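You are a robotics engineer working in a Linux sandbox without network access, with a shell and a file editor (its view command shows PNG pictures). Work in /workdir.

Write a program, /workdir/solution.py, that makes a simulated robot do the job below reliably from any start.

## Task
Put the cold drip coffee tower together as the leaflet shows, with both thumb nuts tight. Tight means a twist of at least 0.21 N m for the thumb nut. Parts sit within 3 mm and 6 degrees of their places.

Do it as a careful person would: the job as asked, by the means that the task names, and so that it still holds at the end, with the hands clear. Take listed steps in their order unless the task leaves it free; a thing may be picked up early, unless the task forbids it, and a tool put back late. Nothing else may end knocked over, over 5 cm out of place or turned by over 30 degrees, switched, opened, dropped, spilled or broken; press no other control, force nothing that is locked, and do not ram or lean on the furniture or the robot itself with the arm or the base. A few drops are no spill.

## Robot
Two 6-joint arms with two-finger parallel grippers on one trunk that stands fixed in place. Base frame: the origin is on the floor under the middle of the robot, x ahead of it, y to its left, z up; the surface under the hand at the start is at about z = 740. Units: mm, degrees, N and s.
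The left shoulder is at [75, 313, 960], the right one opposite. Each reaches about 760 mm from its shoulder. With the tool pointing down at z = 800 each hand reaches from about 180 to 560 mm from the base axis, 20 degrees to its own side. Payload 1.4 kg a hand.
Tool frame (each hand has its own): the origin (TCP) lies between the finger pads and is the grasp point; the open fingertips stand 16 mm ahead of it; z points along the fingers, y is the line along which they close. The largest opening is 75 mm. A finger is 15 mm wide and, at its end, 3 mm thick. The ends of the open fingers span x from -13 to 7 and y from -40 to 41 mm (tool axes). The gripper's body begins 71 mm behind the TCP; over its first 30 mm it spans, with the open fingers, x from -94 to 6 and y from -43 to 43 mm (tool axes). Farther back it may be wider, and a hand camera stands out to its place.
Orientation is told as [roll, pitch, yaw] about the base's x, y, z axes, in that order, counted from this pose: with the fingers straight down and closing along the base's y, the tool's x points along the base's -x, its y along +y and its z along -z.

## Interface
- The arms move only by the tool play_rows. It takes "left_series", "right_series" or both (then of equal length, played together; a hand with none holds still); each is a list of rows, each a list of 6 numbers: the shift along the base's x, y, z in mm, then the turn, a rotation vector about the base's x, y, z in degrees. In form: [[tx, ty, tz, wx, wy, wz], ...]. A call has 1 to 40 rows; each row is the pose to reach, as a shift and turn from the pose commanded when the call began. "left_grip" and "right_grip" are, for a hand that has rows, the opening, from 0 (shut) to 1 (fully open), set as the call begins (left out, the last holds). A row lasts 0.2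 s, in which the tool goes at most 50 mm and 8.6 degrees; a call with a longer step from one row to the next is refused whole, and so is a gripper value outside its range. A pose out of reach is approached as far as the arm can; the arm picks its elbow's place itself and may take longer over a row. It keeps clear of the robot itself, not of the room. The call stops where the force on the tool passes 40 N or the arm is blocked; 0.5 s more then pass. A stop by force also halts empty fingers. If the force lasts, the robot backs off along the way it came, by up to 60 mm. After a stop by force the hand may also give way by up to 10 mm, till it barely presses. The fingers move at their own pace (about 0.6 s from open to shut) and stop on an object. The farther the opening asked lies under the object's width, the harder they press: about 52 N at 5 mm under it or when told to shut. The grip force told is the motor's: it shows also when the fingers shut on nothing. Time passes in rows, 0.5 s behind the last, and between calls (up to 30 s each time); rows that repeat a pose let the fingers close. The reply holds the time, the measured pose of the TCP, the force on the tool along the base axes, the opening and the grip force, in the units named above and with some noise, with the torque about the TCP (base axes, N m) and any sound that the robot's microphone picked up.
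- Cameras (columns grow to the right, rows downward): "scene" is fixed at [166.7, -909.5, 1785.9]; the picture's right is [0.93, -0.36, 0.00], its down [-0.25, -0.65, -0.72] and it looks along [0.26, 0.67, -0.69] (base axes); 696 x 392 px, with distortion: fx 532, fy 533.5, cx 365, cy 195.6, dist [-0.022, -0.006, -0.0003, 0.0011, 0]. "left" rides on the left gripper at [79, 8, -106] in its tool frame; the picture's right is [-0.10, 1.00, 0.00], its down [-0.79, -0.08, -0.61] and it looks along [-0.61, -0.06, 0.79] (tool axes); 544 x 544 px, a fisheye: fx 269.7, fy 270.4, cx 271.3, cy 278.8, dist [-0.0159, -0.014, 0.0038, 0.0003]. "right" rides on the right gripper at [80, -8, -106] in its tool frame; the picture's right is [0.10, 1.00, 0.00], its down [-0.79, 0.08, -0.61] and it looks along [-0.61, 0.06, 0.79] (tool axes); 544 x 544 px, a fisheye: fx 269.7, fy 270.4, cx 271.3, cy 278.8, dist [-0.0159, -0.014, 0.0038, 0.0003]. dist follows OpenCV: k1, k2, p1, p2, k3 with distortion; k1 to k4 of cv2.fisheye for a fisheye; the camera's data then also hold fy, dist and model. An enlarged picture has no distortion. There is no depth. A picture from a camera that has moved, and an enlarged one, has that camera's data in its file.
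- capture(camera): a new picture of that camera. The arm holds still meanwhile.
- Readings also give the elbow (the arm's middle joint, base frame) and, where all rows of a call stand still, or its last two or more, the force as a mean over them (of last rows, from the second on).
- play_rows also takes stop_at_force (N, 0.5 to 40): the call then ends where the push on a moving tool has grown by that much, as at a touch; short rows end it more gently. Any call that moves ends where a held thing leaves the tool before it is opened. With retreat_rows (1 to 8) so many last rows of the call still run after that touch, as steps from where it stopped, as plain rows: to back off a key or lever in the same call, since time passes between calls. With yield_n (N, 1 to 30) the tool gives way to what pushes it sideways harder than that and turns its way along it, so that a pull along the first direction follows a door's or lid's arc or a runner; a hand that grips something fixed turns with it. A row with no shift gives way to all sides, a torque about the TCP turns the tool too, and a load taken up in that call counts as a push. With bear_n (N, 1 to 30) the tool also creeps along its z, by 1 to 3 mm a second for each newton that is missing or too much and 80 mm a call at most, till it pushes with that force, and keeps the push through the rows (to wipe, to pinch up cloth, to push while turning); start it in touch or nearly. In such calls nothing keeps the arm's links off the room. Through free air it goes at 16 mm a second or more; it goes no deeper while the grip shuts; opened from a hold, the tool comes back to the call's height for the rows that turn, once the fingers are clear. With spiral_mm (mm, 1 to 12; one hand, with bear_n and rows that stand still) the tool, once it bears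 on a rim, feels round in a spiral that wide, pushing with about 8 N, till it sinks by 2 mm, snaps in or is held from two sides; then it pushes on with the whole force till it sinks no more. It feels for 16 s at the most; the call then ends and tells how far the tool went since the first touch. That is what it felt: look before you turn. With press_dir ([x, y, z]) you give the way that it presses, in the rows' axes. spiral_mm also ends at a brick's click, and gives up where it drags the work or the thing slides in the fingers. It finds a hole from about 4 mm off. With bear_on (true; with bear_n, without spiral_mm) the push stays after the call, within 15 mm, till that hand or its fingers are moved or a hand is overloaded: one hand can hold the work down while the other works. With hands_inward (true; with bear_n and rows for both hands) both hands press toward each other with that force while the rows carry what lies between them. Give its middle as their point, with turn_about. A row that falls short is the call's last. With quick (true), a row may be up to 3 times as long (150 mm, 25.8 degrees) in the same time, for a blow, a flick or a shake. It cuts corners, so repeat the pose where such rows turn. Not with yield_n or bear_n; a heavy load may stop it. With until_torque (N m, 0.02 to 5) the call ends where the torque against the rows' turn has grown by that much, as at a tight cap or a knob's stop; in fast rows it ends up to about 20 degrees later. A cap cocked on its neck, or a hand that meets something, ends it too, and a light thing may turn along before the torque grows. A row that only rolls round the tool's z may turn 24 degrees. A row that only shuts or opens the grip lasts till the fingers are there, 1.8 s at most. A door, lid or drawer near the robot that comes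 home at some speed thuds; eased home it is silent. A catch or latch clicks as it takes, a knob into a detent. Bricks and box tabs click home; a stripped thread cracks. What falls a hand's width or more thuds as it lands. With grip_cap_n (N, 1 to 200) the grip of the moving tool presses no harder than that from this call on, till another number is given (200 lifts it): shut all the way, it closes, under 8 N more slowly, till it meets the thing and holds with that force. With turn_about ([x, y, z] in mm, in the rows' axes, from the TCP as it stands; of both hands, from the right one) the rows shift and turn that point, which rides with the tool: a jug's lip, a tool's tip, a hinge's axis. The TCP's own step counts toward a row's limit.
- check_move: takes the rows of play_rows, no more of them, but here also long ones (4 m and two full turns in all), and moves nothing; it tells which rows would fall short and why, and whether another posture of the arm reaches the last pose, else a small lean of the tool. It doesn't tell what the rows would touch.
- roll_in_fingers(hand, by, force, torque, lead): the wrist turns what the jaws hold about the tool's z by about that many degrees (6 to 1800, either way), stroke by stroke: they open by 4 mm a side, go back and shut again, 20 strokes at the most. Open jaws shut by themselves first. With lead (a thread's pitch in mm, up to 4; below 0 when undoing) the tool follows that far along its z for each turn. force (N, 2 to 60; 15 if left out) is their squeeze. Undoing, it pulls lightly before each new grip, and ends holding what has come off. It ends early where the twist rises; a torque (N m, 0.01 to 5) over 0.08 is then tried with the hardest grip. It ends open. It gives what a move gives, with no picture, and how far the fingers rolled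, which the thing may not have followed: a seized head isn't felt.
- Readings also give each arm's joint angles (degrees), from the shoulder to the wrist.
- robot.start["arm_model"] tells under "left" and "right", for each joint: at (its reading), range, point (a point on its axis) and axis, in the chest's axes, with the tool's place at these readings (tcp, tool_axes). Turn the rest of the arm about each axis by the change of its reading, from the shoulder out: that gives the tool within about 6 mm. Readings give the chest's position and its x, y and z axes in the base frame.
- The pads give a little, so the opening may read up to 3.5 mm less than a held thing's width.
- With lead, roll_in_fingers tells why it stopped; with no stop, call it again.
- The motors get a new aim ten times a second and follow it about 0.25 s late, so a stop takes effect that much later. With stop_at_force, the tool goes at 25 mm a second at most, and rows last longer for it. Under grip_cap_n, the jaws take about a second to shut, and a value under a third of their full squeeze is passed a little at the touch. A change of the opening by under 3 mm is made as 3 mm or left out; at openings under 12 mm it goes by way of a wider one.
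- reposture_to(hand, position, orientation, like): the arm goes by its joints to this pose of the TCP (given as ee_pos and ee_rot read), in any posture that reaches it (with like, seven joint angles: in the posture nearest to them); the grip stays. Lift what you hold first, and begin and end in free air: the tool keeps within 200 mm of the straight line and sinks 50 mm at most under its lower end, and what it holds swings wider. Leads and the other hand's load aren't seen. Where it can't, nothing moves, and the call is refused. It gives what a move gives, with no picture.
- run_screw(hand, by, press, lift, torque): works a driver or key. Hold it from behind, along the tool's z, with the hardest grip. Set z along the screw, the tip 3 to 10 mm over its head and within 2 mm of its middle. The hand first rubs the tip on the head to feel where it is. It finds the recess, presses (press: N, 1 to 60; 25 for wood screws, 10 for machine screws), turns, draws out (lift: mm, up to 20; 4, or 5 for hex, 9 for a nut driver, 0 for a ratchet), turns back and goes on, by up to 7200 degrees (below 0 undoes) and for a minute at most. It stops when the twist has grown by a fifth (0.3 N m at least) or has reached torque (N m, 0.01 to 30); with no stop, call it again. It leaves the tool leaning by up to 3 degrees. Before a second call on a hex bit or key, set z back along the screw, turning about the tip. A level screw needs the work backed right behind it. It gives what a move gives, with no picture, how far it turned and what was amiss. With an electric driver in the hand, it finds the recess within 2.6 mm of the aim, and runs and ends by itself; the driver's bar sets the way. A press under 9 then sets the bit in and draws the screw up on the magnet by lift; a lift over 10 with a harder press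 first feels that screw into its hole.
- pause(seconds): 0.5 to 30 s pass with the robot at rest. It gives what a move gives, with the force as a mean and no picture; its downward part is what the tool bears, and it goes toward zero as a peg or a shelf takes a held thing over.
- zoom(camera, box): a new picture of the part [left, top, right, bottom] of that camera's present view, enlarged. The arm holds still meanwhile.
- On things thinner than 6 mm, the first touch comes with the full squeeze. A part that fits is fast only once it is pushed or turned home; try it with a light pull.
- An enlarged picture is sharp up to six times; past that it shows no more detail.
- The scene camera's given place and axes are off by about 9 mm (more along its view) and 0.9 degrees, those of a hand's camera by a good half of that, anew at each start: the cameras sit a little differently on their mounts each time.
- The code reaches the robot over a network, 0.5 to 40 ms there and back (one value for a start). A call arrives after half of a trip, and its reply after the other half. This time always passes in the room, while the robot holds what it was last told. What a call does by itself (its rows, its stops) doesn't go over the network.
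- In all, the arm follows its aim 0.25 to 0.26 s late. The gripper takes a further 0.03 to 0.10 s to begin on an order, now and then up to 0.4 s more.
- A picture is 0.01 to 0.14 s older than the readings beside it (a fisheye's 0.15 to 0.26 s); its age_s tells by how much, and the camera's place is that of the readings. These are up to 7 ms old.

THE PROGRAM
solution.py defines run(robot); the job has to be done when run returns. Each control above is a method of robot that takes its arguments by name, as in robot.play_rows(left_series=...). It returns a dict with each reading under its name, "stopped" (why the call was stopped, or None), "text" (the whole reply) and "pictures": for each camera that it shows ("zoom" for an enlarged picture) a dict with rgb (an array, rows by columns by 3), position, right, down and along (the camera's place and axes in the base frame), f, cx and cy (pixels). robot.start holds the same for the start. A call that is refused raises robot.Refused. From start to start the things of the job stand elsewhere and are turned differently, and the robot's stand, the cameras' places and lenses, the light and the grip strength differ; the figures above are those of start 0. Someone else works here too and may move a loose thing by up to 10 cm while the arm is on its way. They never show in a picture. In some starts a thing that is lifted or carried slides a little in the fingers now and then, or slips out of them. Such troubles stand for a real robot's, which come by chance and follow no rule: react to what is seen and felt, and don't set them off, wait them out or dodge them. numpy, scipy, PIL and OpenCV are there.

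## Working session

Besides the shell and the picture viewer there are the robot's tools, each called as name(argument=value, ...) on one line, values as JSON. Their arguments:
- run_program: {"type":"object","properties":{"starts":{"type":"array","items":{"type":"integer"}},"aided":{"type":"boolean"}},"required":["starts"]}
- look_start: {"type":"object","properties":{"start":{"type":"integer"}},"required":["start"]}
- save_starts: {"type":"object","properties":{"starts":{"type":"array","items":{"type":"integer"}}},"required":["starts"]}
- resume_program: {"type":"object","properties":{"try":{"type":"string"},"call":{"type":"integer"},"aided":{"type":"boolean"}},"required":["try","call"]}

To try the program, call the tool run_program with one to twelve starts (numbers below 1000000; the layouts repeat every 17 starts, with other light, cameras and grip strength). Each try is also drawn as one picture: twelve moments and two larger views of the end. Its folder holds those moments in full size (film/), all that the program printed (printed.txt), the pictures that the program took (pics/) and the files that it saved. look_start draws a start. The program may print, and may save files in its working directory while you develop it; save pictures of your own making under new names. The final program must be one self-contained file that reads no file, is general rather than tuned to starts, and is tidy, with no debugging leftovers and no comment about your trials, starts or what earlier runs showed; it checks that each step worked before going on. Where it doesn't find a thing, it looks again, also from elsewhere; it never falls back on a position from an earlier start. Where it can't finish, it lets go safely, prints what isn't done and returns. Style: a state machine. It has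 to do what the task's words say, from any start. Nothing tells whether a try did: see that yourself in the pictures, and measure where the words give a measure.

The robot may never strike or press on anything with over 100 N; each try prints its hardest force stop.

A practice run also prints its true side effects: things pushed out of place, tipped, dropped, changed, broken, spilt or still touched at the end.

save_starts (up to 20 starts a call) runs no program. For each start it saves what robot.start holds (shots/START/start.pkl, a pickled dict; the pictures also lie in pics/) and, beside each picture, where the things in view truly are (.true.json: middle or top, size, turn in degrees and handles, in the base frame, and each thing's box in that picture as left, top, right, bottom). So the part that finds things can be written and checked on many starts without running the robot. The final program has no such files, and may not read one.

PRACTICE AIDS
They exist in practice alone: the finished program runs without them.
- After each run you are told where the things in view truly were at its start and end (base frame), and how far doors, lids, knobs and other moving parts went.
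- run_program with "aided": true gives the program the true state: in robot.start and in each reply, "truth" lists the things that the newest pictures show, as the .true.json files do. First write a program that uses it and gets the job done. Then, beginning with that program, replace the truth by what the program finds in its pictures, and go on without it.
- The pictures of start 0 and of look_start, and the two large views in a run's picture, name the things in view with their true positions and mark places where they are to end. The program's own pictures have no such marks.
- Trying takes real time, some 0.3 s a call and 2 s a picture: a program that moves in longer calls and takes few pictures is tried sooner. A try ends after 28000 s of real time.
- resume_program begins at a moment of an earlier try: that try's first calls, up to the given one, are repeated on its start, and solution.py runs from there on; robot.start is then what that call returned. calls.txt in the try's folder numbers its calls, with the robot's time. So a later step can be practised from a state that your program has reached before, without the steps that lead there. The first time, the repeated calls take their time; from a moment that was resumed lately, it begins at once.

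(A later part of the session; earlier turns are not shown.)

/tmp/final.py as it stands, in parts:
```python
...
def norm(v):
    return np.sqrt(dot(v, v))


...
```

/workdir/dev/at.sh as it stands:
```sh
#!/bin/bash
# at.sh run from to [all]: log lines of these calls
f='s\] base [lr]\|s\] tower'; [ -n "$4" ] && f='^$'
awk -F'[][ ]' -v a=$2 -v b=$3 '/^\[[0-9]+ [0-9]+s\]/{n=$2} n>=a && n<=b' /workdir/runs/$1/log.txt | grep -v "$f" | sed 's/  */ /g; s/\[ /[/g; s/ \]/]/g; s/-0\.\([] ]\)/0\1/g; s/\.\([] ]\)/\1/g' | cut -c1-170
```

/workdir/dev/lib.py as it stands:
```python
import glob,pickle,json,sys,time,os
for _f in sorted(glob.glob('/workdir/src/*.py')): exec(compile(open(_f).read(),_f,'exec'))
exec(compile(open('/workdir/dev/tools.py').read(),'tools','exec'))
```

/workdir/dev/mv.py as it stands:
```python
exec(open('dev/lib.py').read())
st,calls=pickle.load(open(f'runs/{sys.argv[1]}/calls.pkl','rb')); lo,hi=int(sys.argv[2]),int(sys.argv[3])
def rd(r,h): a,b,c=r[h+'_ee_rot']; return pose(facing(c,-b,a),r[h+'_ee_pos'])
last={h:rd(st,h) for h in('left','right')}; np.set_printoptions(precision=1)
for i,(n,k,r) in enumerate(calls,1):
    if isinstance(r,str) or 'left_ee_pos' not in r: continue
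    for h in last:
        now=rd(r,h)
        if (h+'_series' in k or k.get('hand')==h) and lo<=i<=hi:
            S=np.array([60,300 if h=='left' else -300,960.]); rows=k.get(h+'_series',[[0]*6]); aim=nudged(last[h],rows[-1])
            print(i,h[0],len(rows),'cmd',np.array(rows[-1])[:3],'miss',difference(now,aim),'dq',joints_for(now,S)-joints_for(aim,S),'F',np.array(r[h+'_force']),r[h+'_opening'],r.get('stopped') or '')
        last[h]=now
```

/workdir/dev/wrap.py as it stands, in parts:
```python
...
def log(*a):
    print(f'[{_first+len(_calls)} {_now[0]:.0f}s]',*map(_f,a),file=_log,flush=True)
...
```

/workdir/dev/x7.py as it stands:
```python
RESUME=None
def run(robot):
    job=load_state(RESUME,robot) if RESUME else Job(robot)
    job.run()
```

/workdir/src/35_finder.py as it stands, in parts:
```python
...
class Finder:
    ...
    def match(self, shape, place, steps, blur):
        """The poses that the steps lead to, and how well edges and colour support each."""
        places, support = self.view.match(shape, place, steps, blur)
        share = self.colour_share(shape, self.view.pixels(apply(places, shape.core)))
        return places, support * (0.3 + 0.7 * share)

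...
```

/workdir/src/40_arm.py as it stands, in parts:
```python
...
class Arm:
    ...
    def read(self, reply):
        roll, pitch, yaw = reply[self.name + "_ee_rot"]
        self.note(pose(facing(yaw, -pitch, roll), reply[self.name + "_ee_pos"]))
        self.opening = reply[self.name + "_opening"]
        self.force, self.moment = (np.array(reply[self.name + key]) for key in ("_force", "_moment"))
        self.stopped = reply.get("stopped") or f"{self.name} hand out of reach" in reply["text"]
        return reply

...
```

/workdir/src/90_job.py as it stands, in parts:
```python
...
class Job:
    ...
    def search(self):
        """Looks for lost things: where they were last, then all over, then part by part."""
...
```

```bash
cd /workdir && export OMP_NUM_THREADS=1 OPENBLAS_NUM_THREADS=1; cat dev/se.py dev/ds.py dev/tse.py; python3 dev/se.py 044_start55 869 440 2>&1 | tail
```

```text
# se.py run call [size]: replays the search that begins at this call, shows views and judged candidates
exec(open('dev/lib.py').read()); exec(open('dev/x7.py').read())
rp=replay_from(sys.argv[1],int(sys.argv[2])); size=int((sys.argv+[260])[3]); ims=[]
_j=Search.judged; _s=Eyes.search; _c=Finder.candidates; J=[]
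def judged(self,shape,place):
    m,p=_j(self,shape,place); J.append((m,shape,p,place)); return m,p
def cand(self,shape,near):
    r=_c(self,shape,near); print('cand',shape.name,self.view.eye,[(round(m,2),apply(p,shape.middle).round().tolist()) for m,p in r][:4]); return r
def search(self,views,near=None):
    print('near',near); lost=[t for t in self.room.things if t.lost]; _s(self,views,near)
    for m,S,p,p0 in sorted(J,key=first)[::-1][:8]: print(S.name,round(m,2),apply(p,S.middle),round(angle_between(p[:3,2],UP)),'from',apply(p0,S.middle),round(angle_between(p0[:3,2],UP)))
    print('result',[(t.shape.name,t.middle,round(t.tilt)) for t in lost if not t.lost])
    for v in views[::max(1,len(views)//4)][:4]:
        ims.append(cv2.resize(v.whole.rgb[::-1,::-1],(size,size),interpolation=cv2.INTER_AREA))
        best=sorted(J,key=first)[::-1][:3]
        ims.extend([label(crop(v,S,p,size),f'{m:.2f}') for m,S,p,_ in best]+[ims[0]*0]*(3-len(best)))
    raise EOFError
Search.judged=judged; Eyes.search=search; Finder.candidates=cand
try: run(rp)
except EOFError as e: pass
sheet(ims,4)
# ds.py run...: dumps every search of these runs (job state + views) to data/se_RUN_CALL.pkl
exec(open('dev/lib.py').read()); exec(open('dev/x7.py').read()); import re
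os.makedirs('data',exist_ok=True)
for r in sys.argv[1:]:
    calls=sorted({int(m) for m in re.findall(r'\[(\d+) \d+s\] -- SEARCH',open(f'runs/{r}/log.txt').read())})
    for c in calls:
        rp=replay_from(r,c)
        def search(self,views,near=None):
            save_state((self,views,near),f'data/se_{r}_{c}.pkl'); print(r,c,[t.shape.name for t in self.room.things if t.lost],len(views)); raise EOFError
        Eyes.search=search
        try: run(rp)
        except EOFError: pass
        except Exception as e: print(r,c,'diverged',repr(e)[:60])
# tse.py [pattern]: runs the dumped searches
exec(open('dev/lib.py').read())
out=[]
def log(*a):
    if a[0]=='found': out.append(f'{a[1]} {a[2]:.2f} {a[3].round()} {a[4]:.0f}')
fs=sorted(f for p in sys.argv[1:] for f in glob.glob(f'data/se_*{p}*.pkl'))
for f in fs:
    t0=time.time(); eyes,views,near=load_state(f,Fake({})); out.clear(); eyes.search(views,near); print(f[8:-4],*out,f'{time.time()-t0:.0f}s',flush=True)
cand sleeve [198.73 354.61 982.65] [(np.float64(0.4), [304.0, 307.0, 769.0]), (np.float64(0.47), [317.0, 309.0, 777.0]), (np.float64(0.49), [312.0, 310.0, 779.0])]
sleeve 0.43 [279.45 306.68 773.05] 89 from [280.08 303.21 763.57] 92
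sleeve 0.29 [312.7  311.4  785.27] 137 from [316.94 308.57 777.08] 137
sleeve 0.28 [301.06 308.15 773.05] 114 from [303.58 306.9  768.86] 113
sleeve 0.28 [245.3  300.08 780.08] 7 from [246.45 299.61 782.95] 6
sleeve 0.26 [268.8  300.16 780.65] 126 from [266.99 301.21 776.65] 130
sleeve 0.26 [306.91 312.21 787.85] 47 from [312.07 309.59 779.21] 47
sleeve 0.23 [297.12 324.45 765.57] 78 from [298.01 323.75 765.84] 75
sleeve 0.21 [282.73 322.71 766.64] 109 from [282.21 321.25 767.25] 110
result []
```

View /workdir/dev/m.png

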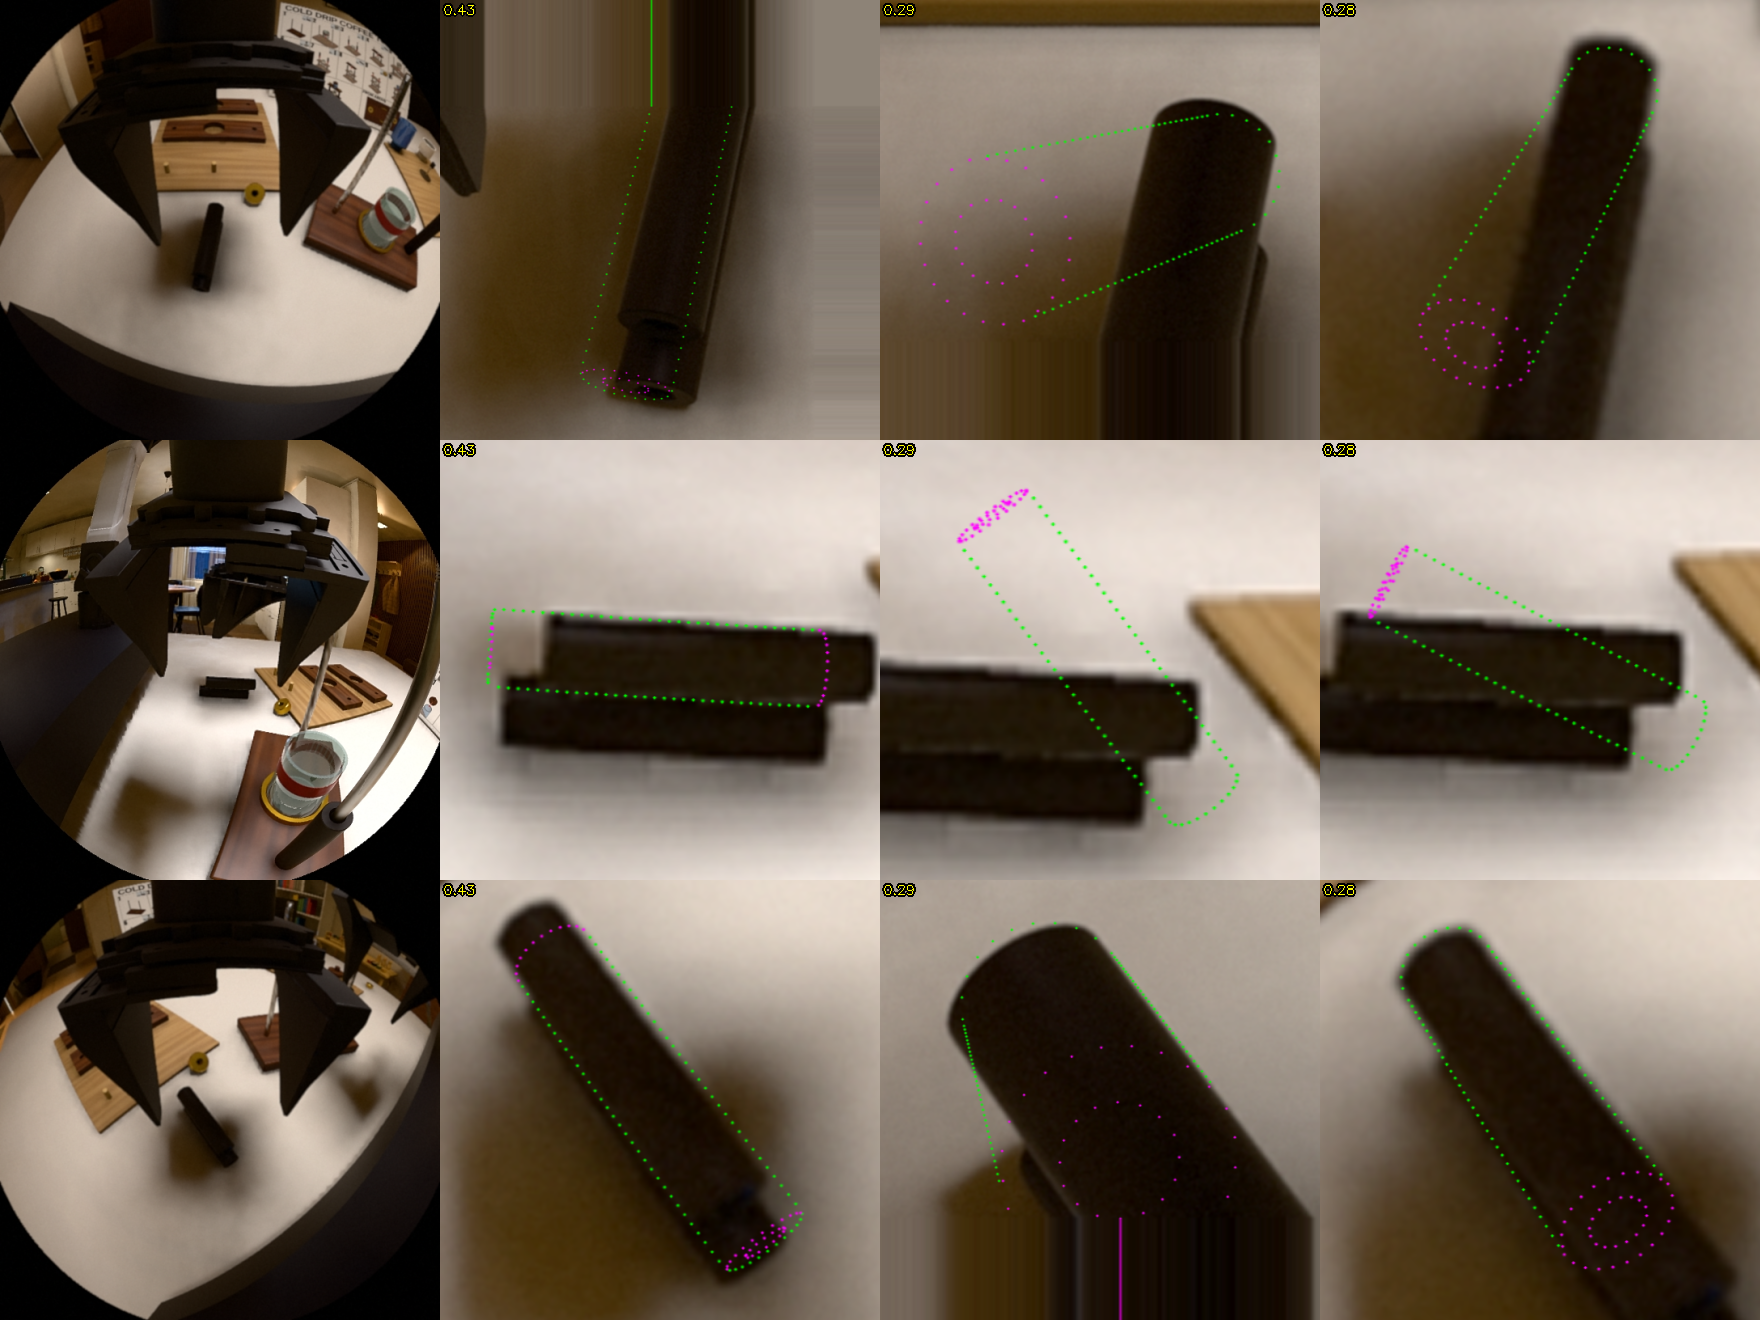

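```bash
cd /workdir && export OMP_NUM_THREADS=1 OPENBLAS_NUM_THREADS=1; python3 dev/se.py 044_start55 843 200 2>&1 | tail -12 | cut -c1-220; python3 dev/se.py 044_start55 329 200 2>&1 | tail -12 | cut -c1-220; sed -n '1,/^class Search/p' src/35_finder.py
```

```text
cand sleeve [203.13 355.49 984.38] [(np.float64(0.32), [265.0, 330.0, 781.0]), (np.float64(0.72), [402.0, 395.0, 793.0]), (np.float64(0.73), [404.0, 395.0, 791.0]), (np.float64(0.73), [402.0, 395.0, 793.0])]
cand sleeve [255.19 -26.2  935.94] [(np.float64(0.51), [292.0, 271.0, 771.0]), (np.float64(0.52), [299.0, 270.0, 772.0]), (np.float64(0.55), [300.0, 272.0, 770.0])]
cand sleeve [ 198.62  393.73 1035.38] [(np.float64(0.59), [282.0, 309.0, 755.0]), (np.float64(0.69), [284.0, 308.0, 752.0]), (np.float64(0.72), [284.0, 308.0, 752.0]), (np.float64(0.7), [437.0, 400.0, 774.0])]
sleeve 0.64 [414.76 398.38 776.7 ] 176 from [401.27 397.92 791.42] 178
sleeve 0.61 [413.92 398.28 777.58] 5 from [402.38 398.05 789.99] 2
sleeve 0.56 [434.43 399.83 774.49] 107 from [437.1  399.95 774.03] 109
sleeve 0.54 [284.51 307.3  752.78] 92 from [283.75 307.64 751.67] 90
sleeve 0.51 [284.55 307.23 752.83] 88 from [283.75 307.67 751.68] 90
sleeve 0.37 [285.98 304.63 743.41] 105 from [281.87 308.84 755.29] 113
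sleeve 0.32 [357.64 213.6  764.62] 106 from [355.54 208.66 764.72] 108
sleeve 0.31 [366.5  197.99 746.72] 86 from [365.63 200.07 750.02] 84
result [('sleeve', array([414.76, 398.38, 791.62]), 4)]
cand sleeve [ 281.95 -188.88  995.93] [(np.float64(0.57), [411.0, -197.0, 787.0]), (np.float64(0.6), [411.0, -197.0, 786.0]), (np.float64(0.65), [438.0, -199.0, 793.0]), (np.float64(0.67), [413.0, -262.0, 792.0])]
cand sleeve [449.35 138.15 934.95] [(np.float64(0.48), [601.0, -445.0, 766.0]), (np.float64(0.54), [601.0, -447.0, 766.0]), (np.float64(0.55), [635.0, -499.0, 750.0]), (np.float64(0.41), [197.0, -693.0, 750.0])]
cand sleeve [ 262.86 -323.94 1011.12] [(np.float64(0.61), [418.0, -195.0, 798.0]), (np.float64(0.88), [415.0, -197.0, 786.0]), (np.float64(0.88), [415.0, -197.0, 787.0]), (np.float64(0.58), [426.0, -265.0, 795.0])]
sleeve 0.82 [ 420.06 -266.45  785.98] 179 from [ 413.22 -262.71  791.61] 179
sleeve 0.81 [ 420.11 -266.34  785.35] 1 from [ 413.02 -262.47  791.82] 1
sleeve 0.78 [ 419.19 -266.56  788.6 ] 179 from [ 421.44 -266.17  785.45] 179
sleeve 0.77 [ 419.35 -266.53  787.95] 1 from [ 421.76 -266.03  784.99] 1
sleeve 0.62 [ 418.98 -266.01  788.25] 1 from [ 426.22 -264.79  794.76] 6
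sleeve 0.61 [ 412.47 -199.13  790.45] 1 from [ 414.76 -197.23  786.46] 1
sleeve 0.6 [ 412.49 -199.19  790.53] 1 from [ 417.64 -195.04  798.36] 2
sleeve 0.6 [ 412.46 -199.24  790.69] 179 from [ 414.63 -197.33  786.64] 179
result [('sleeve', array([ 420.06, -266.45,  791.18]), 1)]
# ----------------------------------------------------------------------------------------------
# Finding things: colour tells where to try a shape, and its edges decide.
# ----------------------------------------------------------------------------------------------

# Ranges of brightness, redness and yellowness, as logarithms and counted from the table's white.
COLOURS = {
    "black": [(-4.0, -1.3), (-0.1, 0.27), (-0.2, 1.6)],
    "walnut": [(-1.7, -0.42), (0.22, 0.56), (0.15, 1.5)],
    "brass": [(-1.2, 0.2), (-0.2, 0.19), (0.8, 3.0)],
    "tan": [(-0.75, 0.2), (0.06, 0.22), (0.2, 0.8)],
    "red": [(-1.5, 0.1), (0.58, 2.0), (-0.1, 2.0)],
    "blue": [(-2.3, 0.0), (-1.0, -0.06), (-1.2, -0.1)],
    "cream": [(-1.2, 0.3), (-0.03, 0.13), (-0.05, 0.3)],
}
COLOUR_AXES = np.float32([[1, 1, 0], [0, -1.18, 1], [0, 0.18, -1]])
COLOUR_SOFTNESS = np.array([0.07, 0.018, 0.04])
COVER = {CARAFE: 0.45, CUP: 0.7}  # how much less of their colour these show than other things
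MAP_STEP = 3.0
MAP_X, MAP_Y = np.arange(160, 900, MAP_STEP), np.arange(-780, 660, MAP_STEP)
MAP = grid(MAP_X, MAP_Y, [TABLE + 4])
FARTHEST_THING = 790.0
GOOD_FIT = 0.5
LEAST_MERIT = {CARAFE: 0.37, CUP: 0.48, SHELF: 0.6}  # glass shows few edges; straight ones abound


def resting_ways(shape, tipped):
    """Rotations in which a shape may be found: as it normally stands, or tipped."""
    if not shape.round:
        yaws = hinge(np.arange(0, 180, 5), 2)
        if not tipped:
            return yaws
        return np.vstack([yaws @ turn(tip) for tip in ([10, 0, 0], [-10, 0, 0], [90, 0, 0])])
    if not tipped:
        return np.eye(3)[None]
    ways = [hinge(180, 1)]
    for tilt in (22, 45, 68, 90, 112, 140):
        count = int(np.clip(shape.radius * np.sin(np.radians(tilt)) * 0.7, 10, 28))
        ways += list(hinge(np.arange(count) * 360 / count, 2) @ hinge(tilt, 1))
    return np.array(ways)


@lru_cache(maxsize=4000)
def rough_outline(shape, *eye):
    outline = shape.outline(np.array(eye) + 0.1)
    return Outline(*(column[::len(column) // 80 + 1].copy() for column in outline))


def table_white(view):
    """The colour of the bare table, which is the palest thing on it."""
    points = grid(spaced(200, 680, 15), np.clip(view.eye[1], -250, 250) + spaced(-300, 300, 15), [TABLE])
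    colours = sample(view.whole.blurred(0.7), view.pixels(points[view.open_to(points, [])])[None])[0]
    return np.median(colours[colours[:, 2] >= np.percentile(colours[:, 2], 65)], 0)


class Finder:
    """Searches one view for things that are not known yet."""

    def __init__(self, view, floor, known):
        self.view, self.floor, self.known = view, floor, list(known)
        self.tones = np.log((view.whole.blurred(0.7) + 6) / (table_white(view) + 6)) @ COLOUR_AXES
        self.map_pixels = view.pixels(MAP).astype(np.float32)
        self.unexplained = np.hstack([view.open_to(part, self.known) for part in np.array_split(MAP, 16)])
        self.colours = {}

    def colour(self, name):
        """How well each pixel suits the colour, from 0 to 1."""
        if name not in self.colours:
            low, high = np.transpose(COLOURS[name])
            inside = np.minimum(self.tones - low, high - self.tones) / COLOUR_SOFTNESS
            self.colours[name] = np.prod(0.5 + 0.5 * np.tanh(inside / 2), -1).astype(np.float32)
        return self.colours[name]

    def colour_share(self, shape, pixels):
        share = sample(self.colour(shape.colour), pixels)[..., 0].mean(-1)
        return np.minimum(share / (0.75 * COVER.get(shape, 1.0)), 1.0)

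    def match(self, shape, place, steps, blur):
        """The poses that the steps lead to, and how well edges and colour support each."""
        places, support = self.view.match(shape, place, steps, blur)
        share = self.colour_share(shape, self.view.pixels(apply(places, shape.core)))
        return places, support * (0.3 + 0.7 * share)

    def explain(self, shape, place):
        self.known.append((shape, place))
        self.unexplained &= ~self.view.behind(MAP, shape, place, 3.0)

    def busy(self, mask, pixels):
        """Where edges run in all directions. They give away what is as pale as the table."""
        slopes = sample(self.view.whole.slopes(1.0), pixels)
        slopes *= (mask & (norm(slopes) > 0.27))[..., None]
        total, aligned = (cv2.GaussianBlur(a, (0, 0), 20 / MAP_STEP) for a in (norm(slopes), slopes))
        mixed = total - norm(aligned)
        return (mixed > np.maximum(0.75 * cv2.dilate(mixed, np.ones((25, 25))), 0.012)).astype(np.uint8)

    def patches(self, shape, near):
        """For each patch of the shape's colour, points of the table that it may be seen before."""
        size = (len(MAP_X), len(MAP_Y))
        pixels = self.map_pixels.reshape(size + (2,))
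        mask = (sample(self.colour(shape.colour), pixels)[..., 0] > 0.45).astype(np.uint8)
        mask = cv2.morphologyEx(mask, cv2.MORPH_OPEN, np.ones((2, 2)))
        mask &= self.unexplained.reshape(size)
        if shape is CUP:
            mask = self.busy(mask, pixels)
        if near is not None:
            centre, radius = near
            sight = unit(MAP - self.view.eye)
            mask &= (norm(cross(sight, centre - self.view.eye)) < radius).reshape(size)
        hollow = norm(shape.core - shape.core.mean(0)).min()
        disc = cv2.getStructuringElement(cv2.MORPH_ELLIPSE, (2 * int(hollow / MAP_STEP) + 3,) * 2)
        count, labels = cv2.connectedComponents(cv2.dilate(mask, disc))
        areas = np.bincount(labels[mask > 0], minlength=count) * MAP_STEP ** 2
        least = 0.15 * np.prod(np.sort(np.ptp(shape.core, axis=0) + 6)[1:]) * COVER.get(shape, 1.0) ** 2
        stride = 1 if shape.round else 2 if shape.radius < 130 else 3
        points = MAP.reshape(size + (3,))[::stride, ::stride]
        return [points[labels[::stride, ::stride] == label] for label in np.argsort(-areas)[:8]
                if areas[label] > least]

    def resting(self, shape, ways, seeds):
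        """The poses in which the shape, turned in these ways, rests in front of the seeds."""
        eye, centre = self.view.eye, ways @ shape.core.mean(0)
        over = centre[:, 2] - (ways[:, 2] @ shape.skin.T).min(1)
        points = seeds + 0 * centre
        for _ in range(2):
            height = over + (TABLE if shape in (BOARD, BASE) else self.floor(points))
            points = eye + (seeds - eye) * ((height - eye[2]) / (TABLE + 4 - eye[2]))[:, None]
        return pose(ways, points - centre)

    def rough_guesses(self, shape, seeds, ways, blur):
        """Slides the shape's picture over a few seeds. Gives merits, and their ways and seeds."""
        view, found = self.view, []
        middle = seeds[norm(seeds - seeds.mean(0)).argmin()]
        offsets = (view.pixels(seeds) - view.pixels(middle))[:, None]
        for way, place in zip(ways, self.resting(shape, ways, middle)):
            share = self.colour_share(shape, view.pixels(apply(place, shape.core)) + offsets)
            best = np.flatnonzero(share > max(0.35, 0.7 * share.max()))
            if len(best) and place[0, 3] < FARTHEST_THING + shape.radius:
                eye = (view.eye - place[:3, 3]) @ way
                if shape.round:
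                    place, eye = place @ pose(hinge(heading(eye), 2)), [norm(eye[:2]), 0, eye[2]]
                outline = rough_outline(shape, *np.round(np.divide(eye, 50)) * 50)
                merit = (view.support(outline, view.to_camera @ place, blur, offsets[best])
                         * (0.3 + 0.7 * share[best]))
                found += [(merit[i], way, seeds[best[i]]) for i in np.argsort(-merit)[:3]]
        return found

    def guesses(self, shape, seeds, ways):
        """The likeliest poses of the shape, at rest, in front of these points of the table."""
        blur = 1.0 if shape.round else 1.0 + shape.radius / 70
        parts = np.ceil((np.ptp(seeds, axis=0) + 1) / 75)
        cells = (seeds - seeds.min(0)) * parts // (np.ptp(seeds, axis=0) + 1) @ [1, 100, 0]
        rough = [guess for cell in np.unique(cells)
                 for guess in self.rough_guesses(shape, seeds[cells == cell], ways, blur)]
        if not rough:
            return []
        _, ways, seeds = map(np.array, zip(*sorted(rough, key=first)[:-90:-1]))
        steps = grid(*[np.array([-1, 0, 1]) * (1.5 + shape.radius / 40)] * 2, [0], [0], [0],
                     np.array([-1, 0, 1]) * (6 if shape.round else 2))
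        found = []
        for place in distinct(shape, self.resting(shape, ways, seeds), 5, 16):
            places, support = self.match(shape, place, steps, blur)
            found.append((support.max(), places[support.argmax()]))
        return distinct(shape, [place for _, place in sorted(found, key=first)[::-1]], 7, 5)

    def merit(self, shape, fit):
        share = self.colour_share(shape, self.view.pixels(apply(fit.pose[None], shape.core)))[0]
        return fit.quality * (0.5 + 0.5 * share) * min(1.0, 0.4 + fit.in_sight)

    def candidates(self, shape, near):
        """Fits that may be the shape. near is None, or a point and a distance to keep to."""
        view, found, tilt = self.view, [], np.degrees(12 / shape.radius)
        spread = within([25, 25, 3], [tilt, tilt, 20])
        for seeds in self.patches(shape, near):
            guesses = [guess for tipped in (False, True)[:1 + (shape is not BOARD)]
                       for guess in self.guesses(shape, seeds, resting_ways(shape, tipped))]
            fits = [view.fit(shape, guess, (shape.radius / 12 + 3, 5, 3, 2), guess, spread)
                    for guess in guesses]
            found += sorted(((self.merit(shape, fit), fit) for fit in fits), key=first)[-3:]
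        return [(merit, fit.pose) for merit, fit in found if merit > 0.6 * GOOD_FIT]


class Search:
```

```bash
cd /workdir && bash dev/at.sh 044_start56 140 330 | grep -v -- '-- \| down \|line up\|held\|support' | cut -c1-170 | head -60; sed -n 276,284p runs/044_start56/calls.txt | cut -c1-300; python3 dev/mv.py 044_start56 277 283 2>&1 | tail -12 | cut -c1-200; cat src/75_base.py
```

```text
[141 95s] near 0.7 0.74 [2.4 -0.3 1.7 -0.3 0.2 0.7]
[144 101s] gripped 7.5 [-0.4 -1.8 0 -0.2 0.1 -0.7]
[145 106s] pulled [14.7 4.3 0.5 -1.1 -0.3 3.4] [4.2 -1.7 0]
[146 107s] pulled [0.5 0.9 -0.4 -0.8 -0.2 3.4] [4.1 -0.9 -0.4] 7.8
[148 110s] expected [355.4 -79] 30.12
[158 123s] search base left 0.68
[166 130s] search base right 0.69
[171 134s] pull left 1 [351.5 -70.2 33.8] [307.7 -5.3 89.8]
[177 138s] near 0.66 0.72 [3.9 -1.8 4 -0.4 -0.2 -0.2]
[180 144s] gripped 7.5 [-0.2 -1.4 0.4 -0.3 -0.1 -0.2]
[181 148s] pulled [9 -0.3 -1 0.7 -1.2 1.6] [3.3 -2.9 1.1]
[182 150s] pulled [1.3 2.7 -1 0.9 -1.3 2] [3.9 -0.3 0.8] 7.8
[184 152s] expected [309.9 -2.6] 89.8
[194 166s] search base left 0.63
[202 173s] search base right 0.7
[207 177s] move carafe 5.92 [507.5 -236.5 781.5] 0.11 to [307.8 -1.3 762] 0.0 False
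[211 180s] take carafe right pitch 10.0 0.69 1.0 [-0.6 0.2 3.4 0.1 -0.6 4.3] [7.3 49.6 75.2 45.5 -0.9 5.6]
[213 183s] arrived [0.3 -0.8 0.6 -0.1 -0.1 0.3]
[214 184s] gripped 55.1 [-0.7 -0.3 -0.4 -0.1 0.2 0]
[264 214s] seated [1 -0.8 0.2] [0 0 -2.9 0 0 0] [-1 -1.5 1.8]
[266 217s] let go [0.4 1.7 6.4 0.4 -0.6 -0.1]
[276 217s] over [0.69, 0.68] [0.95, 0.69] [-0.4 0.6 1.7 0 0] [0.6 2.4 1 -1.5 -0.3]
[276 217s] check carafe 0.69 [0.6 -0.7 0.3] 0.08
[276 217s] move sleeve 7.48 [411.6 175.7 792.1] 0.14 to [311.3 71.1 762] 0.0 False
[282 233s] take sleeve left pitch 72.0 0.54 1.0 [-19.4 1 -9.6 0.2 -7.7 -0.2] [-36.3 29.6 155.1 -69.8 -44 -18.7]
[283 236s] SETBACK Setback('the left hand was stopped') 
[284 238s] move sleeve 10.29 [392.2 176.7 782.5] 7.69 to [311.3 71.1 762] 0.0 False
[291 249s] take sleeve right pitch 70.0 0.56 1.0 [-1.6 -1.6 8.6 1.8 9.6 0.4] [41.3 55 83.2 -4.7 -59.6 -45.9]
[293 253s] arrived [-0.6 0.5 -1.3 0 -0.2 -0.3]
[294 254s] gripped 0.0 [0.5 0.4 0.4 0.1 -0.1 -0.1]
[296 257s] SETBACK Setback('the fingers have missed the sleeve') 
[319 267s] found sleeve 0.78 [415.8 270.1 791.1] 0.43 -78.1
[319 267s] move sleeve 11.02 [415.8 270.1 791.1] 0.43 to [311.3 71.1 762] 0.0 False
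[323 275s] take sleeve left pitch 70.0 0.87 1.0 [-0.5 0.1 2.1 -2.1 -0.7 -0.7] [20.5 32.3 121.4 25.5 69.3 88.5]
[325 279s] arrived [0.6 0.3 1.8 0.3 -0.2 -0.2]
[326 280s] gripped 18.2 [1.2 -0.1 0.4 -0.1 0 0.1]
276 218.3 s zoom
277 224.8 s check_move
278 229.1 s play_rows
279 229.2 s check_move
280 233.3 s play_rows
281 233.4 s capture
282 233.5 s zoom
283 236.5 s play_rows
284 237.5 s pause
278 r 19 cmd [  74.7 -328.9  175.8] miss [ 0.5  2.6  2.6  0.4 -0.1  0.2] dq [ 0.3  0.1 -0.7  0.5 -0.4  0.2] F [0.5 0.8 0.1] 75.0 
280 l 18 cmd [ 87.1   1.4 -29.5] miss [-0.8 -0.8 -1.7 -0.5 -0.1 -0.3] dq [-0.1  0.7  0.4 -1.4  0.4 -0.1] F [ 1.2  1.4 -1. ] 41.9 
283 l 16 cmd [-15.9   5.3 -33. ] miss [ 3.2 -2.2  7.4  0.   2.1  0.3] dq [ 0.7 -8.1 -0.4 11.9  0.9 -2.4] F [-0.3 -1.1  0.1] 41.9 
# ----------------------------------------------------------------------------------------------
# Sliding the base to where both arms can work on the top of the tower.
# ----------------------------------------------------------------------------------------------

WORK_PLACE = np.array([320.0, 0.0, 90.0])
WORK_LEEWAY = np.array([18.0, 22.0, 9.0])
TRAIL = 132.0
PULL_HEIGHT, PULL_OPENING = 85.0, 36.0


def off_work_place(stations):
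    """How far the base is from the work place; up to 1 is near enough."""
    off = stations - WORK_PLACE
    off[..., 2] = wrapped(off[..., 2], 180)
    return norm(off / WORK_LEEWAY)


def dragged(stations, rod, ends, count=12):
    """Where the base passes while one of its rods is pulled straight to the given places.

    A point near the other rod trails behind. Also tells how much of the way is a push.
    """
    way = hinge(stations[..., 2], 2)[..., :2, 0] * rod
    start = stations[..., :2] + ROD_X * way
    step, passed, pushed = (ends - start) / count, [], 0.0
    for i in range(1, count + 1):
        pushed = pushed + np.maximum(-dot(step, way), 0)
        way = unit(way * TRAIL + step)
        passed.append(np.concatenate([start + i * step - ROD_X * way,
                                      heading(way * rod)[..., None]], -1))
    return np.stack(passed, -2), pushed


class BaseMover:
    def __init__(self, room, hands):
        self.room, self.hands = room, hands

    def lane(self):
        """Points around all that the base covers now, on its way and at the work place."""
        corners = grid([-1, 1], [-1, 1], [0])
        return np.vstack([apply(self.room.base.pose, corners * [110, 65, 0]),
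                          apply(Calibration.on_table(WORK_PLACE), corners * [140, 95, 0])])

    def in_the_way(self):
        """The loose things on the bare table in the base's lane."""
        room, hull = self.room, ConvexHull(self.lane()[:, :2]).equations
        return [thing for thing in room.lying_about()
                if room.floor(thing.middle[None], -10)[0] == TABLE
                and (apply(thing.pose, thing.shape.skin)[:, :2] @ hull[:, :2].T + hull[:, 2]).max(1).min() < 0]

    def pulls(self, base):
        """Pulls, as a rod and the stations passed, in the order of how well a second one ends."""
        room = self.room
        free = room.free_table([thing for thing in room.things if thing is base or thing.fitted]).reshape(len(MAP_X), len(MAP_Y))
        rim = np.array([p for p in grid(spaced(-100, 100, 25), spaced(-55, 55, 28), [0])
                        if abs(p[0]) == 100 or abs(p[1]) == 55])

        def cost(passed, pushed):
            cells = (apply(Calibration.on_table(passed[..., 1::2, :]), rim)[..., :2]
                     - [MAP_X[0], MAP_Y[0]]) / MAP_STEP
            i, j = np.moveaxis(np.clip(cells, 0, np.array(free.shape) - 1).astype(int), -1, 0)
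            return np.maximum(14 - free[i, j].min(-1), 0).sum(-1) / 25 + pushed / 60

        here = np.r_[base.pose[:2, 3], heading(base.pose[:3, 0])]
        firsts = grid(spaced(260, 420, 16), spaced(-150, 150, 17))
        seconds = np.vstack([grid([-16, 0, 16], [-30, -10, 10, 30]) + WORK_PLACE[:2] + [0, y]
                             for y in (-ROD_X, ROD_X)])
        found = []
        for rod in (1, -1):
            passed, pushed = dragged(here, rod, firsts)
            then, pushed_then = dragged(passed[:, None, -1], -rod, seconds)
            rest = (cost(then, pushed_then) + off_work_place(then[..., -1, :])).min(1) + 0.7
            total = cost(passed, pushed) + np.minimum(rest, off_work_place(passed[:, -1]))
            found += [(value, rod, np.vstack([here, way])) for value, way in zip(total, passed)]
        return [pull[1:] for pull in sorted(found, key=lambda pull: pull[0])]

    def hand_way(self, arm, base, rod, stations):
        """The cost and the poses of a hand that leads the rod through these stations."""
        places, here = Calibration.on_table(stations), base.pose
        points = apply(places, [ROD_X * rod, 0, PULL_HEIGHT])
        course, best = heading(points - arm.stand), (np.inf, None)
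        for at_start, at_end in grid(*[[0, -20, 20, -40, 40]] * 2):
            tools = pose(facing(course + np.linspace(at_start, at_end, len(course)), 70), points)
            tools = drawn_back(tools, 3)
            joints = arm.solve(np.vstack([drawn_back(tools[[0, -1]], 26), tools[::2]]))
            cost = least = strain(joints).max()
            for row, place in zip(joints, np.vstack([places[[0, -1]], places[::2]])):
                if cost < best[0]:
                    self.room.move_tower(place)
                    gap = Space(self.room, arm, PULL_OPENING, alone=True).gaps(row[None])[0]
                    cost = max(cost, least + 12 / min(gap, 10) if gap > 4 else np.inf)
            if cost < best[0]:
                best = cost, tools
        self.room.move_tower(here)
        return best

    def pull(self):
        """Makes one pull toward the work place."""
        base = self.room.base
        for rod, stations in self.pulls(base)[:40]:
            _, tools, arm = min(((*self.hand_way(arm, base, rod, stations), arm)
                                 for arm in self.room.arms), key=first)
            if tools is not None:
                break
        else:
            raise Setback("no way to slide the base")
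        log('pull', arm.name, rod, stations[0], stations[-1])
        hands, planned = self.hands, base.pose
        hands.park(arm.twin)
        hands.go(arm, drawn_back(tools[0], 30), PULL_OPENING)
        fit = hands.eyes.refit_near(View(arm), base, 8, 0.6)
        hands.eyes.lose_base()
        error = difference(fit.pose, planned, [ROD_X * rod, 0, PULL_HEIGHT])
        log('near', fit.quality, fit.in_sight, error)
        if fit.quality < PLAIN_FIT - 0.08:
            raise Setback("the base is not where it was")
        take = shift(*error[:2], 0) @ tools[0]
        arm.settle(drawn_back(take, 26), 3)
        arm.settle(take, 3, 1)
        arm.grip(0, grip_cap_n=25)
        log('gripped', arm.opening, difference(arm.tool, take))
        if arm.opening < 3:
            raise Setback("the fingers have missed the rod")
        arm.follow(arm.solve(tools[1:]), 0.25)
        log('pulled', difference(arm.tool, tools[-1]), arm.force)
        arm.slide(nudged(arm.tool, difference(tools[-1], arm.tool) * [1, 1, 0, 0, 0, 0]), 0.2)
        log('pulled', difference(arm.tool, tools[-1]), arm.force, arm.opening)
        arm.slide(arm.tool, 0.3, lag=pushing(0))
        arm.grip(PULL_OPENING, grip_cap_n=200)
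        self.room.move_tower(shift(*difference(arm.tool, tools[-1])[:2], 0)
                             @ Calibration.on_table(stations[-1]))
        log('expected', base.pose[:2, 3], heading(base.pose[:3, 0]))
        arm.slide(drawn_back(arm.tool, 26), 0.4)
        arm.slide(raised(arm.tool, 160), 0.7)
        hands.park(arm)
```

```bash
cd /workdir && export OMP_NUM_THREADS=1 OPENBLAS_NUM_THREADS=1; ls runs/044_start56/ | head -20; ls runs/044_start56/film | head -30; grep -n "capture" runs/044_start56/calls.txt | awk '$1+0<210' | cut -d: -f1 | tr '\n' ' '; bash dev/at.sh 044_start56 117 141 | grep -v -- '-- \|found' | cut -c1-150; cat > dev/tk.py <<'E'
# tk.py: quality and offset of all last looks, and what came of them
import re,glob,numpy as np
rows=[]
for f in sorted(glob.glob('runs/0[34]*/log.txt')):
    if int(f[5:8])<36: continue
    L=open(f).read().split('\n')
    for i,l in enumerate(L):
        m=re.match(r'\[(\d+) \d+s\] take (.*?) (left|right) pitch (\S+) (\S+) (\S+) \[(.*?)\]',l)
        if m:
            d=np.array(m[7].split(),float); S=m[2]
            if S!='shelf': d[5]=0
            off=np.linalg.norm(d*[1,1,.7,1.5,1.5,1]); nxt=' '.join(L[i+1:i+5]); sb=re.search(r"Setback\('(.*?)'",nxt)
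            rows.append((float(m[5]),off,S,f[5:-8],m[1],m[6],sb[1] if sb else 'ok'))
print(len(rows))
for r in sorted(rows):
    if r[0]>.44 and (r[0]<.5+r[1]/90 or r[-1]!='ok'): print('%.2f %4.1f'%r[:2],*r[2:])
E
python3 dev/tk.py
```

```text
calls.pkl
calls.txt
film
film.png
log.txt
pics
printed.txt
solution.py
state_1009.pkl
state_1036.pkl
state_1061.pkl
state_1087.pkl
state_1113.pkl
state_1128.pkl
state_1138.pkl
state_117.pkl
state_1184.pkl
state_1195.pkl
state_1203.pkl
state_1256.pkl
00_0s.png
01_72s.png
02_112s.png
03_180s.png
04_279s.png
05_389s.png
06_611s.png
07_798s.png
08_995s.png
09_1246s.png
10_1468s.png
11_1736s.png
7 24 36 48 64 80 91 104 120 128 138 158 166 174 194 202 [117 34s] boards [517.4 -301.5 90.1] [511.4 172.4 88.1]
[117 34s] move thumb nut 16.45 [382.7 134.2 758.3] 2.53 to [292 270 740] 0.0 True
[121 71s] take thumb nut left pitch 10.0 0.72 1.0 [-0.9 -1.9 1.7 0.6 2.5 2.7] [-28.4 32.7 113.1 27.4 10.1 68.2]
[123 74s] arrived [-0.8 0.4 0.1 -0.2 0 -0.1]
[124 75s] gripped 26.1 [-0.1 -1 0.3 -0.2 0.2 0.1]
[129 80s] held [0.77] [0.66] [-0.2 1.5 -0.6 1.1 1] [0 0 0] 26.1
[132 85s] set down [0.9 0.5 1.2] [-1.2 -0.6 -9.2 -0.1 -0.1 -0.5]
[135 90s] let go [1.4 1.5 2.6 0 0 0]
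[135 90s] pull left -1 [459.9 -71.6 97.7] [354.3 -80.5 30.1]
[141 95s] near 0.7 0.74 [2.4 -0.3 1.7 -0.3 0.2 0.7]
450
0.46 17.2 sleeve 044_start55 953 0.48 ok
0.46 20.8 carafe 040_start50 248 1.0 ok
0.47 16.5 sleeve 044_start55 323 1.0 the fingers have missed the sleeve
0.49  6.4 sleeve 037_start8 387 0.98 the fingers have missed the sleeve
0.54 23.6 sleeve 044_start56 282 1.0 the left hand was stopped
0.55  7.8 thumb nut 036_start3 1256 1.0 ok
0.55 24.8 filter cup 037_start8 975 1.0 ok
0.56 14.1 filter cup 037_start5 557 1.0 ok
0.56 16.0 sleeve 044_start56 291 1.0 the fingers have missed the sleeve
0.56 20.6 filter cup 044_start67 509 1.0 ok
0.56 25.9 filter cup 044_start56 588 1.0 ok
0.57  6.7 filter cup 044_start54 653 1.0 ok
0.57 25.7 sleeve 044_start55 2908 0.94 the sleeve has moved
0.58  8.7 filter cup 040_start49 533 1.0 ok
0.58 10.3 filter cup 036_start3 630 1.0 ok
0.61 26.2 filter cup 044_start56 583 1.0 the filter cup has moved
0.62 22.1 filter cup 039_start36 610 1.0 ok
0.63 24.9 sleeve 044_start55 318 1.0 the sleeve has moved
0.64 17.1 lid 037_start8 2081 1.0 ok
0.68 20.3 filter cup 037_start5 529 1.0 ok
0.72  9.1 sleeve 044_start55 1455 1.0 the sleeve has slipped out of the fingers
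0.72  9.5 thumb nut 036_start6 1255 1.0 the thumb nut has slipped out of the fingers
0.74 11.3 thumb nut 039_start43 1382 1.0 the thumb nut has slipped out of the fingers
0.75 25.2 thumb nut 039_start46 1462 1.0 ok
0.79  3.7 shelf 039_start46 1077 0.96 the fingers have missed the shelf
0.79  8.9 sleeve 037_start5 324 0.89 the fingers have missed the sleeve
0.80  6.5 shelf 039_start46 1014 0.99 the fingers have missed the shelf
0.80  7.5 sleeve 037_start0 335 1.0 the fingers have missed the sleeve
0.81  2.4 shelf 039_start41 919 0.87 the fingers have missed the shelf
0.81  7.5 shelf 037_start0 806 1.0 the fingers have missed the shelf
0.82  4.3 shelf 039_start42 498 1.0 the fingers have missed the shelf
0.82  7.9 shelf 039_start42 464 1.0 the fingers have missed the shelf
0.83  5.8 shelf 039_start36 959 0.97 the fingers have missed the shelf
0.83  5.9 shelf 039_start36 1025 0.96 the fingers have missed the shelf
0.84  2.6 shelf 039_start43 548 1.0 the fingers have missed the shelf
0.84  7.5 shelf 039_start46 981 1.0 the fingers have missed the shelf
0.85  1.3 shelf 040_start50 759 1.0 the fingers have missed the shelf
0.85  2.7 shelf 039_start43 584 1.0 the fingers have missed the shelf
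0.85  3.2 shelf 039_start43 514 1.0 the fingers have missed the shelf
0.85  5.7 shelf 039_start36 1062 1.0 the left hand was stopped
0.85  8.8 shelf 039_start46 946 1.0 the fingers have missed the shelf
0.87  6.5 shelf 039_start36 927 1.0 the fingers have missed the shelf
0.87  8.1 shelf 039_start36 895 1.0 the fingers have missed the shelf
0.88  2.3 shelf 039_start43 650 0.73 the fingers have missed the shelf
0.88  2.5 shelf 040_start50 724 1.0 the fingers have missed the shelf
0.90 12.4 sleeve 037_start4 286 1.0 the sleeve has moved
```

```bash
cd /workdir && python3 - <<'E'
import cv2,numpy as np
fs=['runs/044_start56/film/%s.png'%n for n in('00_0s','02_112s','03_180s','04_279s')]
ims=[cv2.imread(f) for f in fs]; h,w=ims[0].shape[:2]; print(h,w)
ims=[cv2.resize(i[int(h*.15):int(h*.85),int(w*.25):int(w*.72)],(330,276)) for i in ims]
cv2.imwrite('dev/m.png',np.hstack(ims))
E
python3 - <<'E'
import re,glob,numpy as np,collections
Q=collections.defaultdict(list)
for f in sorted(glob.glob('/workdir/runs/0[34]*/log.txt')):
    if int(f.split('/')[-2][:3])<36: continue
    for m in re.finditer(r'take (.*?) (left|right) pitch (\S+) (\S+) ',open(f).read()): Q[m[1]].append(float(m[4]))
for k,v in Q.items(): print(k,len(v),sorted(v)[:22],np.median(v))
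E
```

```text
400 640
thumb nut 69 [0.39, 0.55, 0.59, 0.6, 0.63, 0.63, 0.64, 0.64, 0.64, 0.64, 0.65, 0.65, 0.65, 0.66, 0.66, 0.66, 0.66, 0.66, 0.66, 0.67, 0.67, 0.67] 0.69
carafe 35 [0.23, 0.24, 0.4, 0.42, 0.46, 0.62, 0.62, 0.64, 0.64, 0.64, 0.64, 0.64, 0.64, 0.64, 0.64, 0.65, 0.65, 0.65, 0.65, 0.65, 0.65, 0.66] 0.65
sleeve 136 [0.2, 0.26, 0.3, 0.35, 0.35, 0.36, 0.38, 0.46, 0.47, 0.49, 0.54, 0.56, 0.57, 0.63, 0.64, 0.66, 0.67, 0.68, 0.69, 0.71, 0.72, 0.73] 0.8
shelf 92 [0.23, 0.25, 0.26, 0.27, 0.27, 0.71, 0.74, 0.75, 0.76, 0.78, 0.78, 0.79, 0.79, 0.79, 0.8, 0.8, 0.8, 0.8, 0.8, 0.8, 0.81, 0.81] 0.84
filter cup 39 [0.31, 0.32, 0.35, 0.55, 0.56, 0.56, 0.56, 0.57, 0.58, 0.58, 0.59, 0.6, 0.61, 0.62, 0.68, 0.68, 0.69, 0.69, 0.7, 0.71, 0.71, 0.71] 0.71
sieve 27 [0.19, 0.69, 0.73, 0.75, 0.76, 0.77, 0.77, 0.77, 0.77, 0.77, 0.78, 0.78, 0.78, 0.78, 0.79, 0.79, 0.79, 0.79, 0.8, 0.8, 0.8, 0.81] 0.78
tank 27 [0.71, 0.71, 0.71, 0.71, 0.72, 0.73, 0.73, 0.73, 0.74, 0.75, 0.75, 0.75, 0.76, 0.76, 0.76, 0.76, 0.77, 0.78, 0.78, 0.78, 0.79, 0.79] 0.76
lid 25 [0.63, 0.64, 0.65, 0.65, 0.65, 0.65, 0.66, 0.66, 0.67, 0.67, 0.68, 0.68, 0.68, 0.68, 0.68, 0.69, 0.7, 0.7, 0.7, 0.7, 0.71, 0.72] 0.68
```

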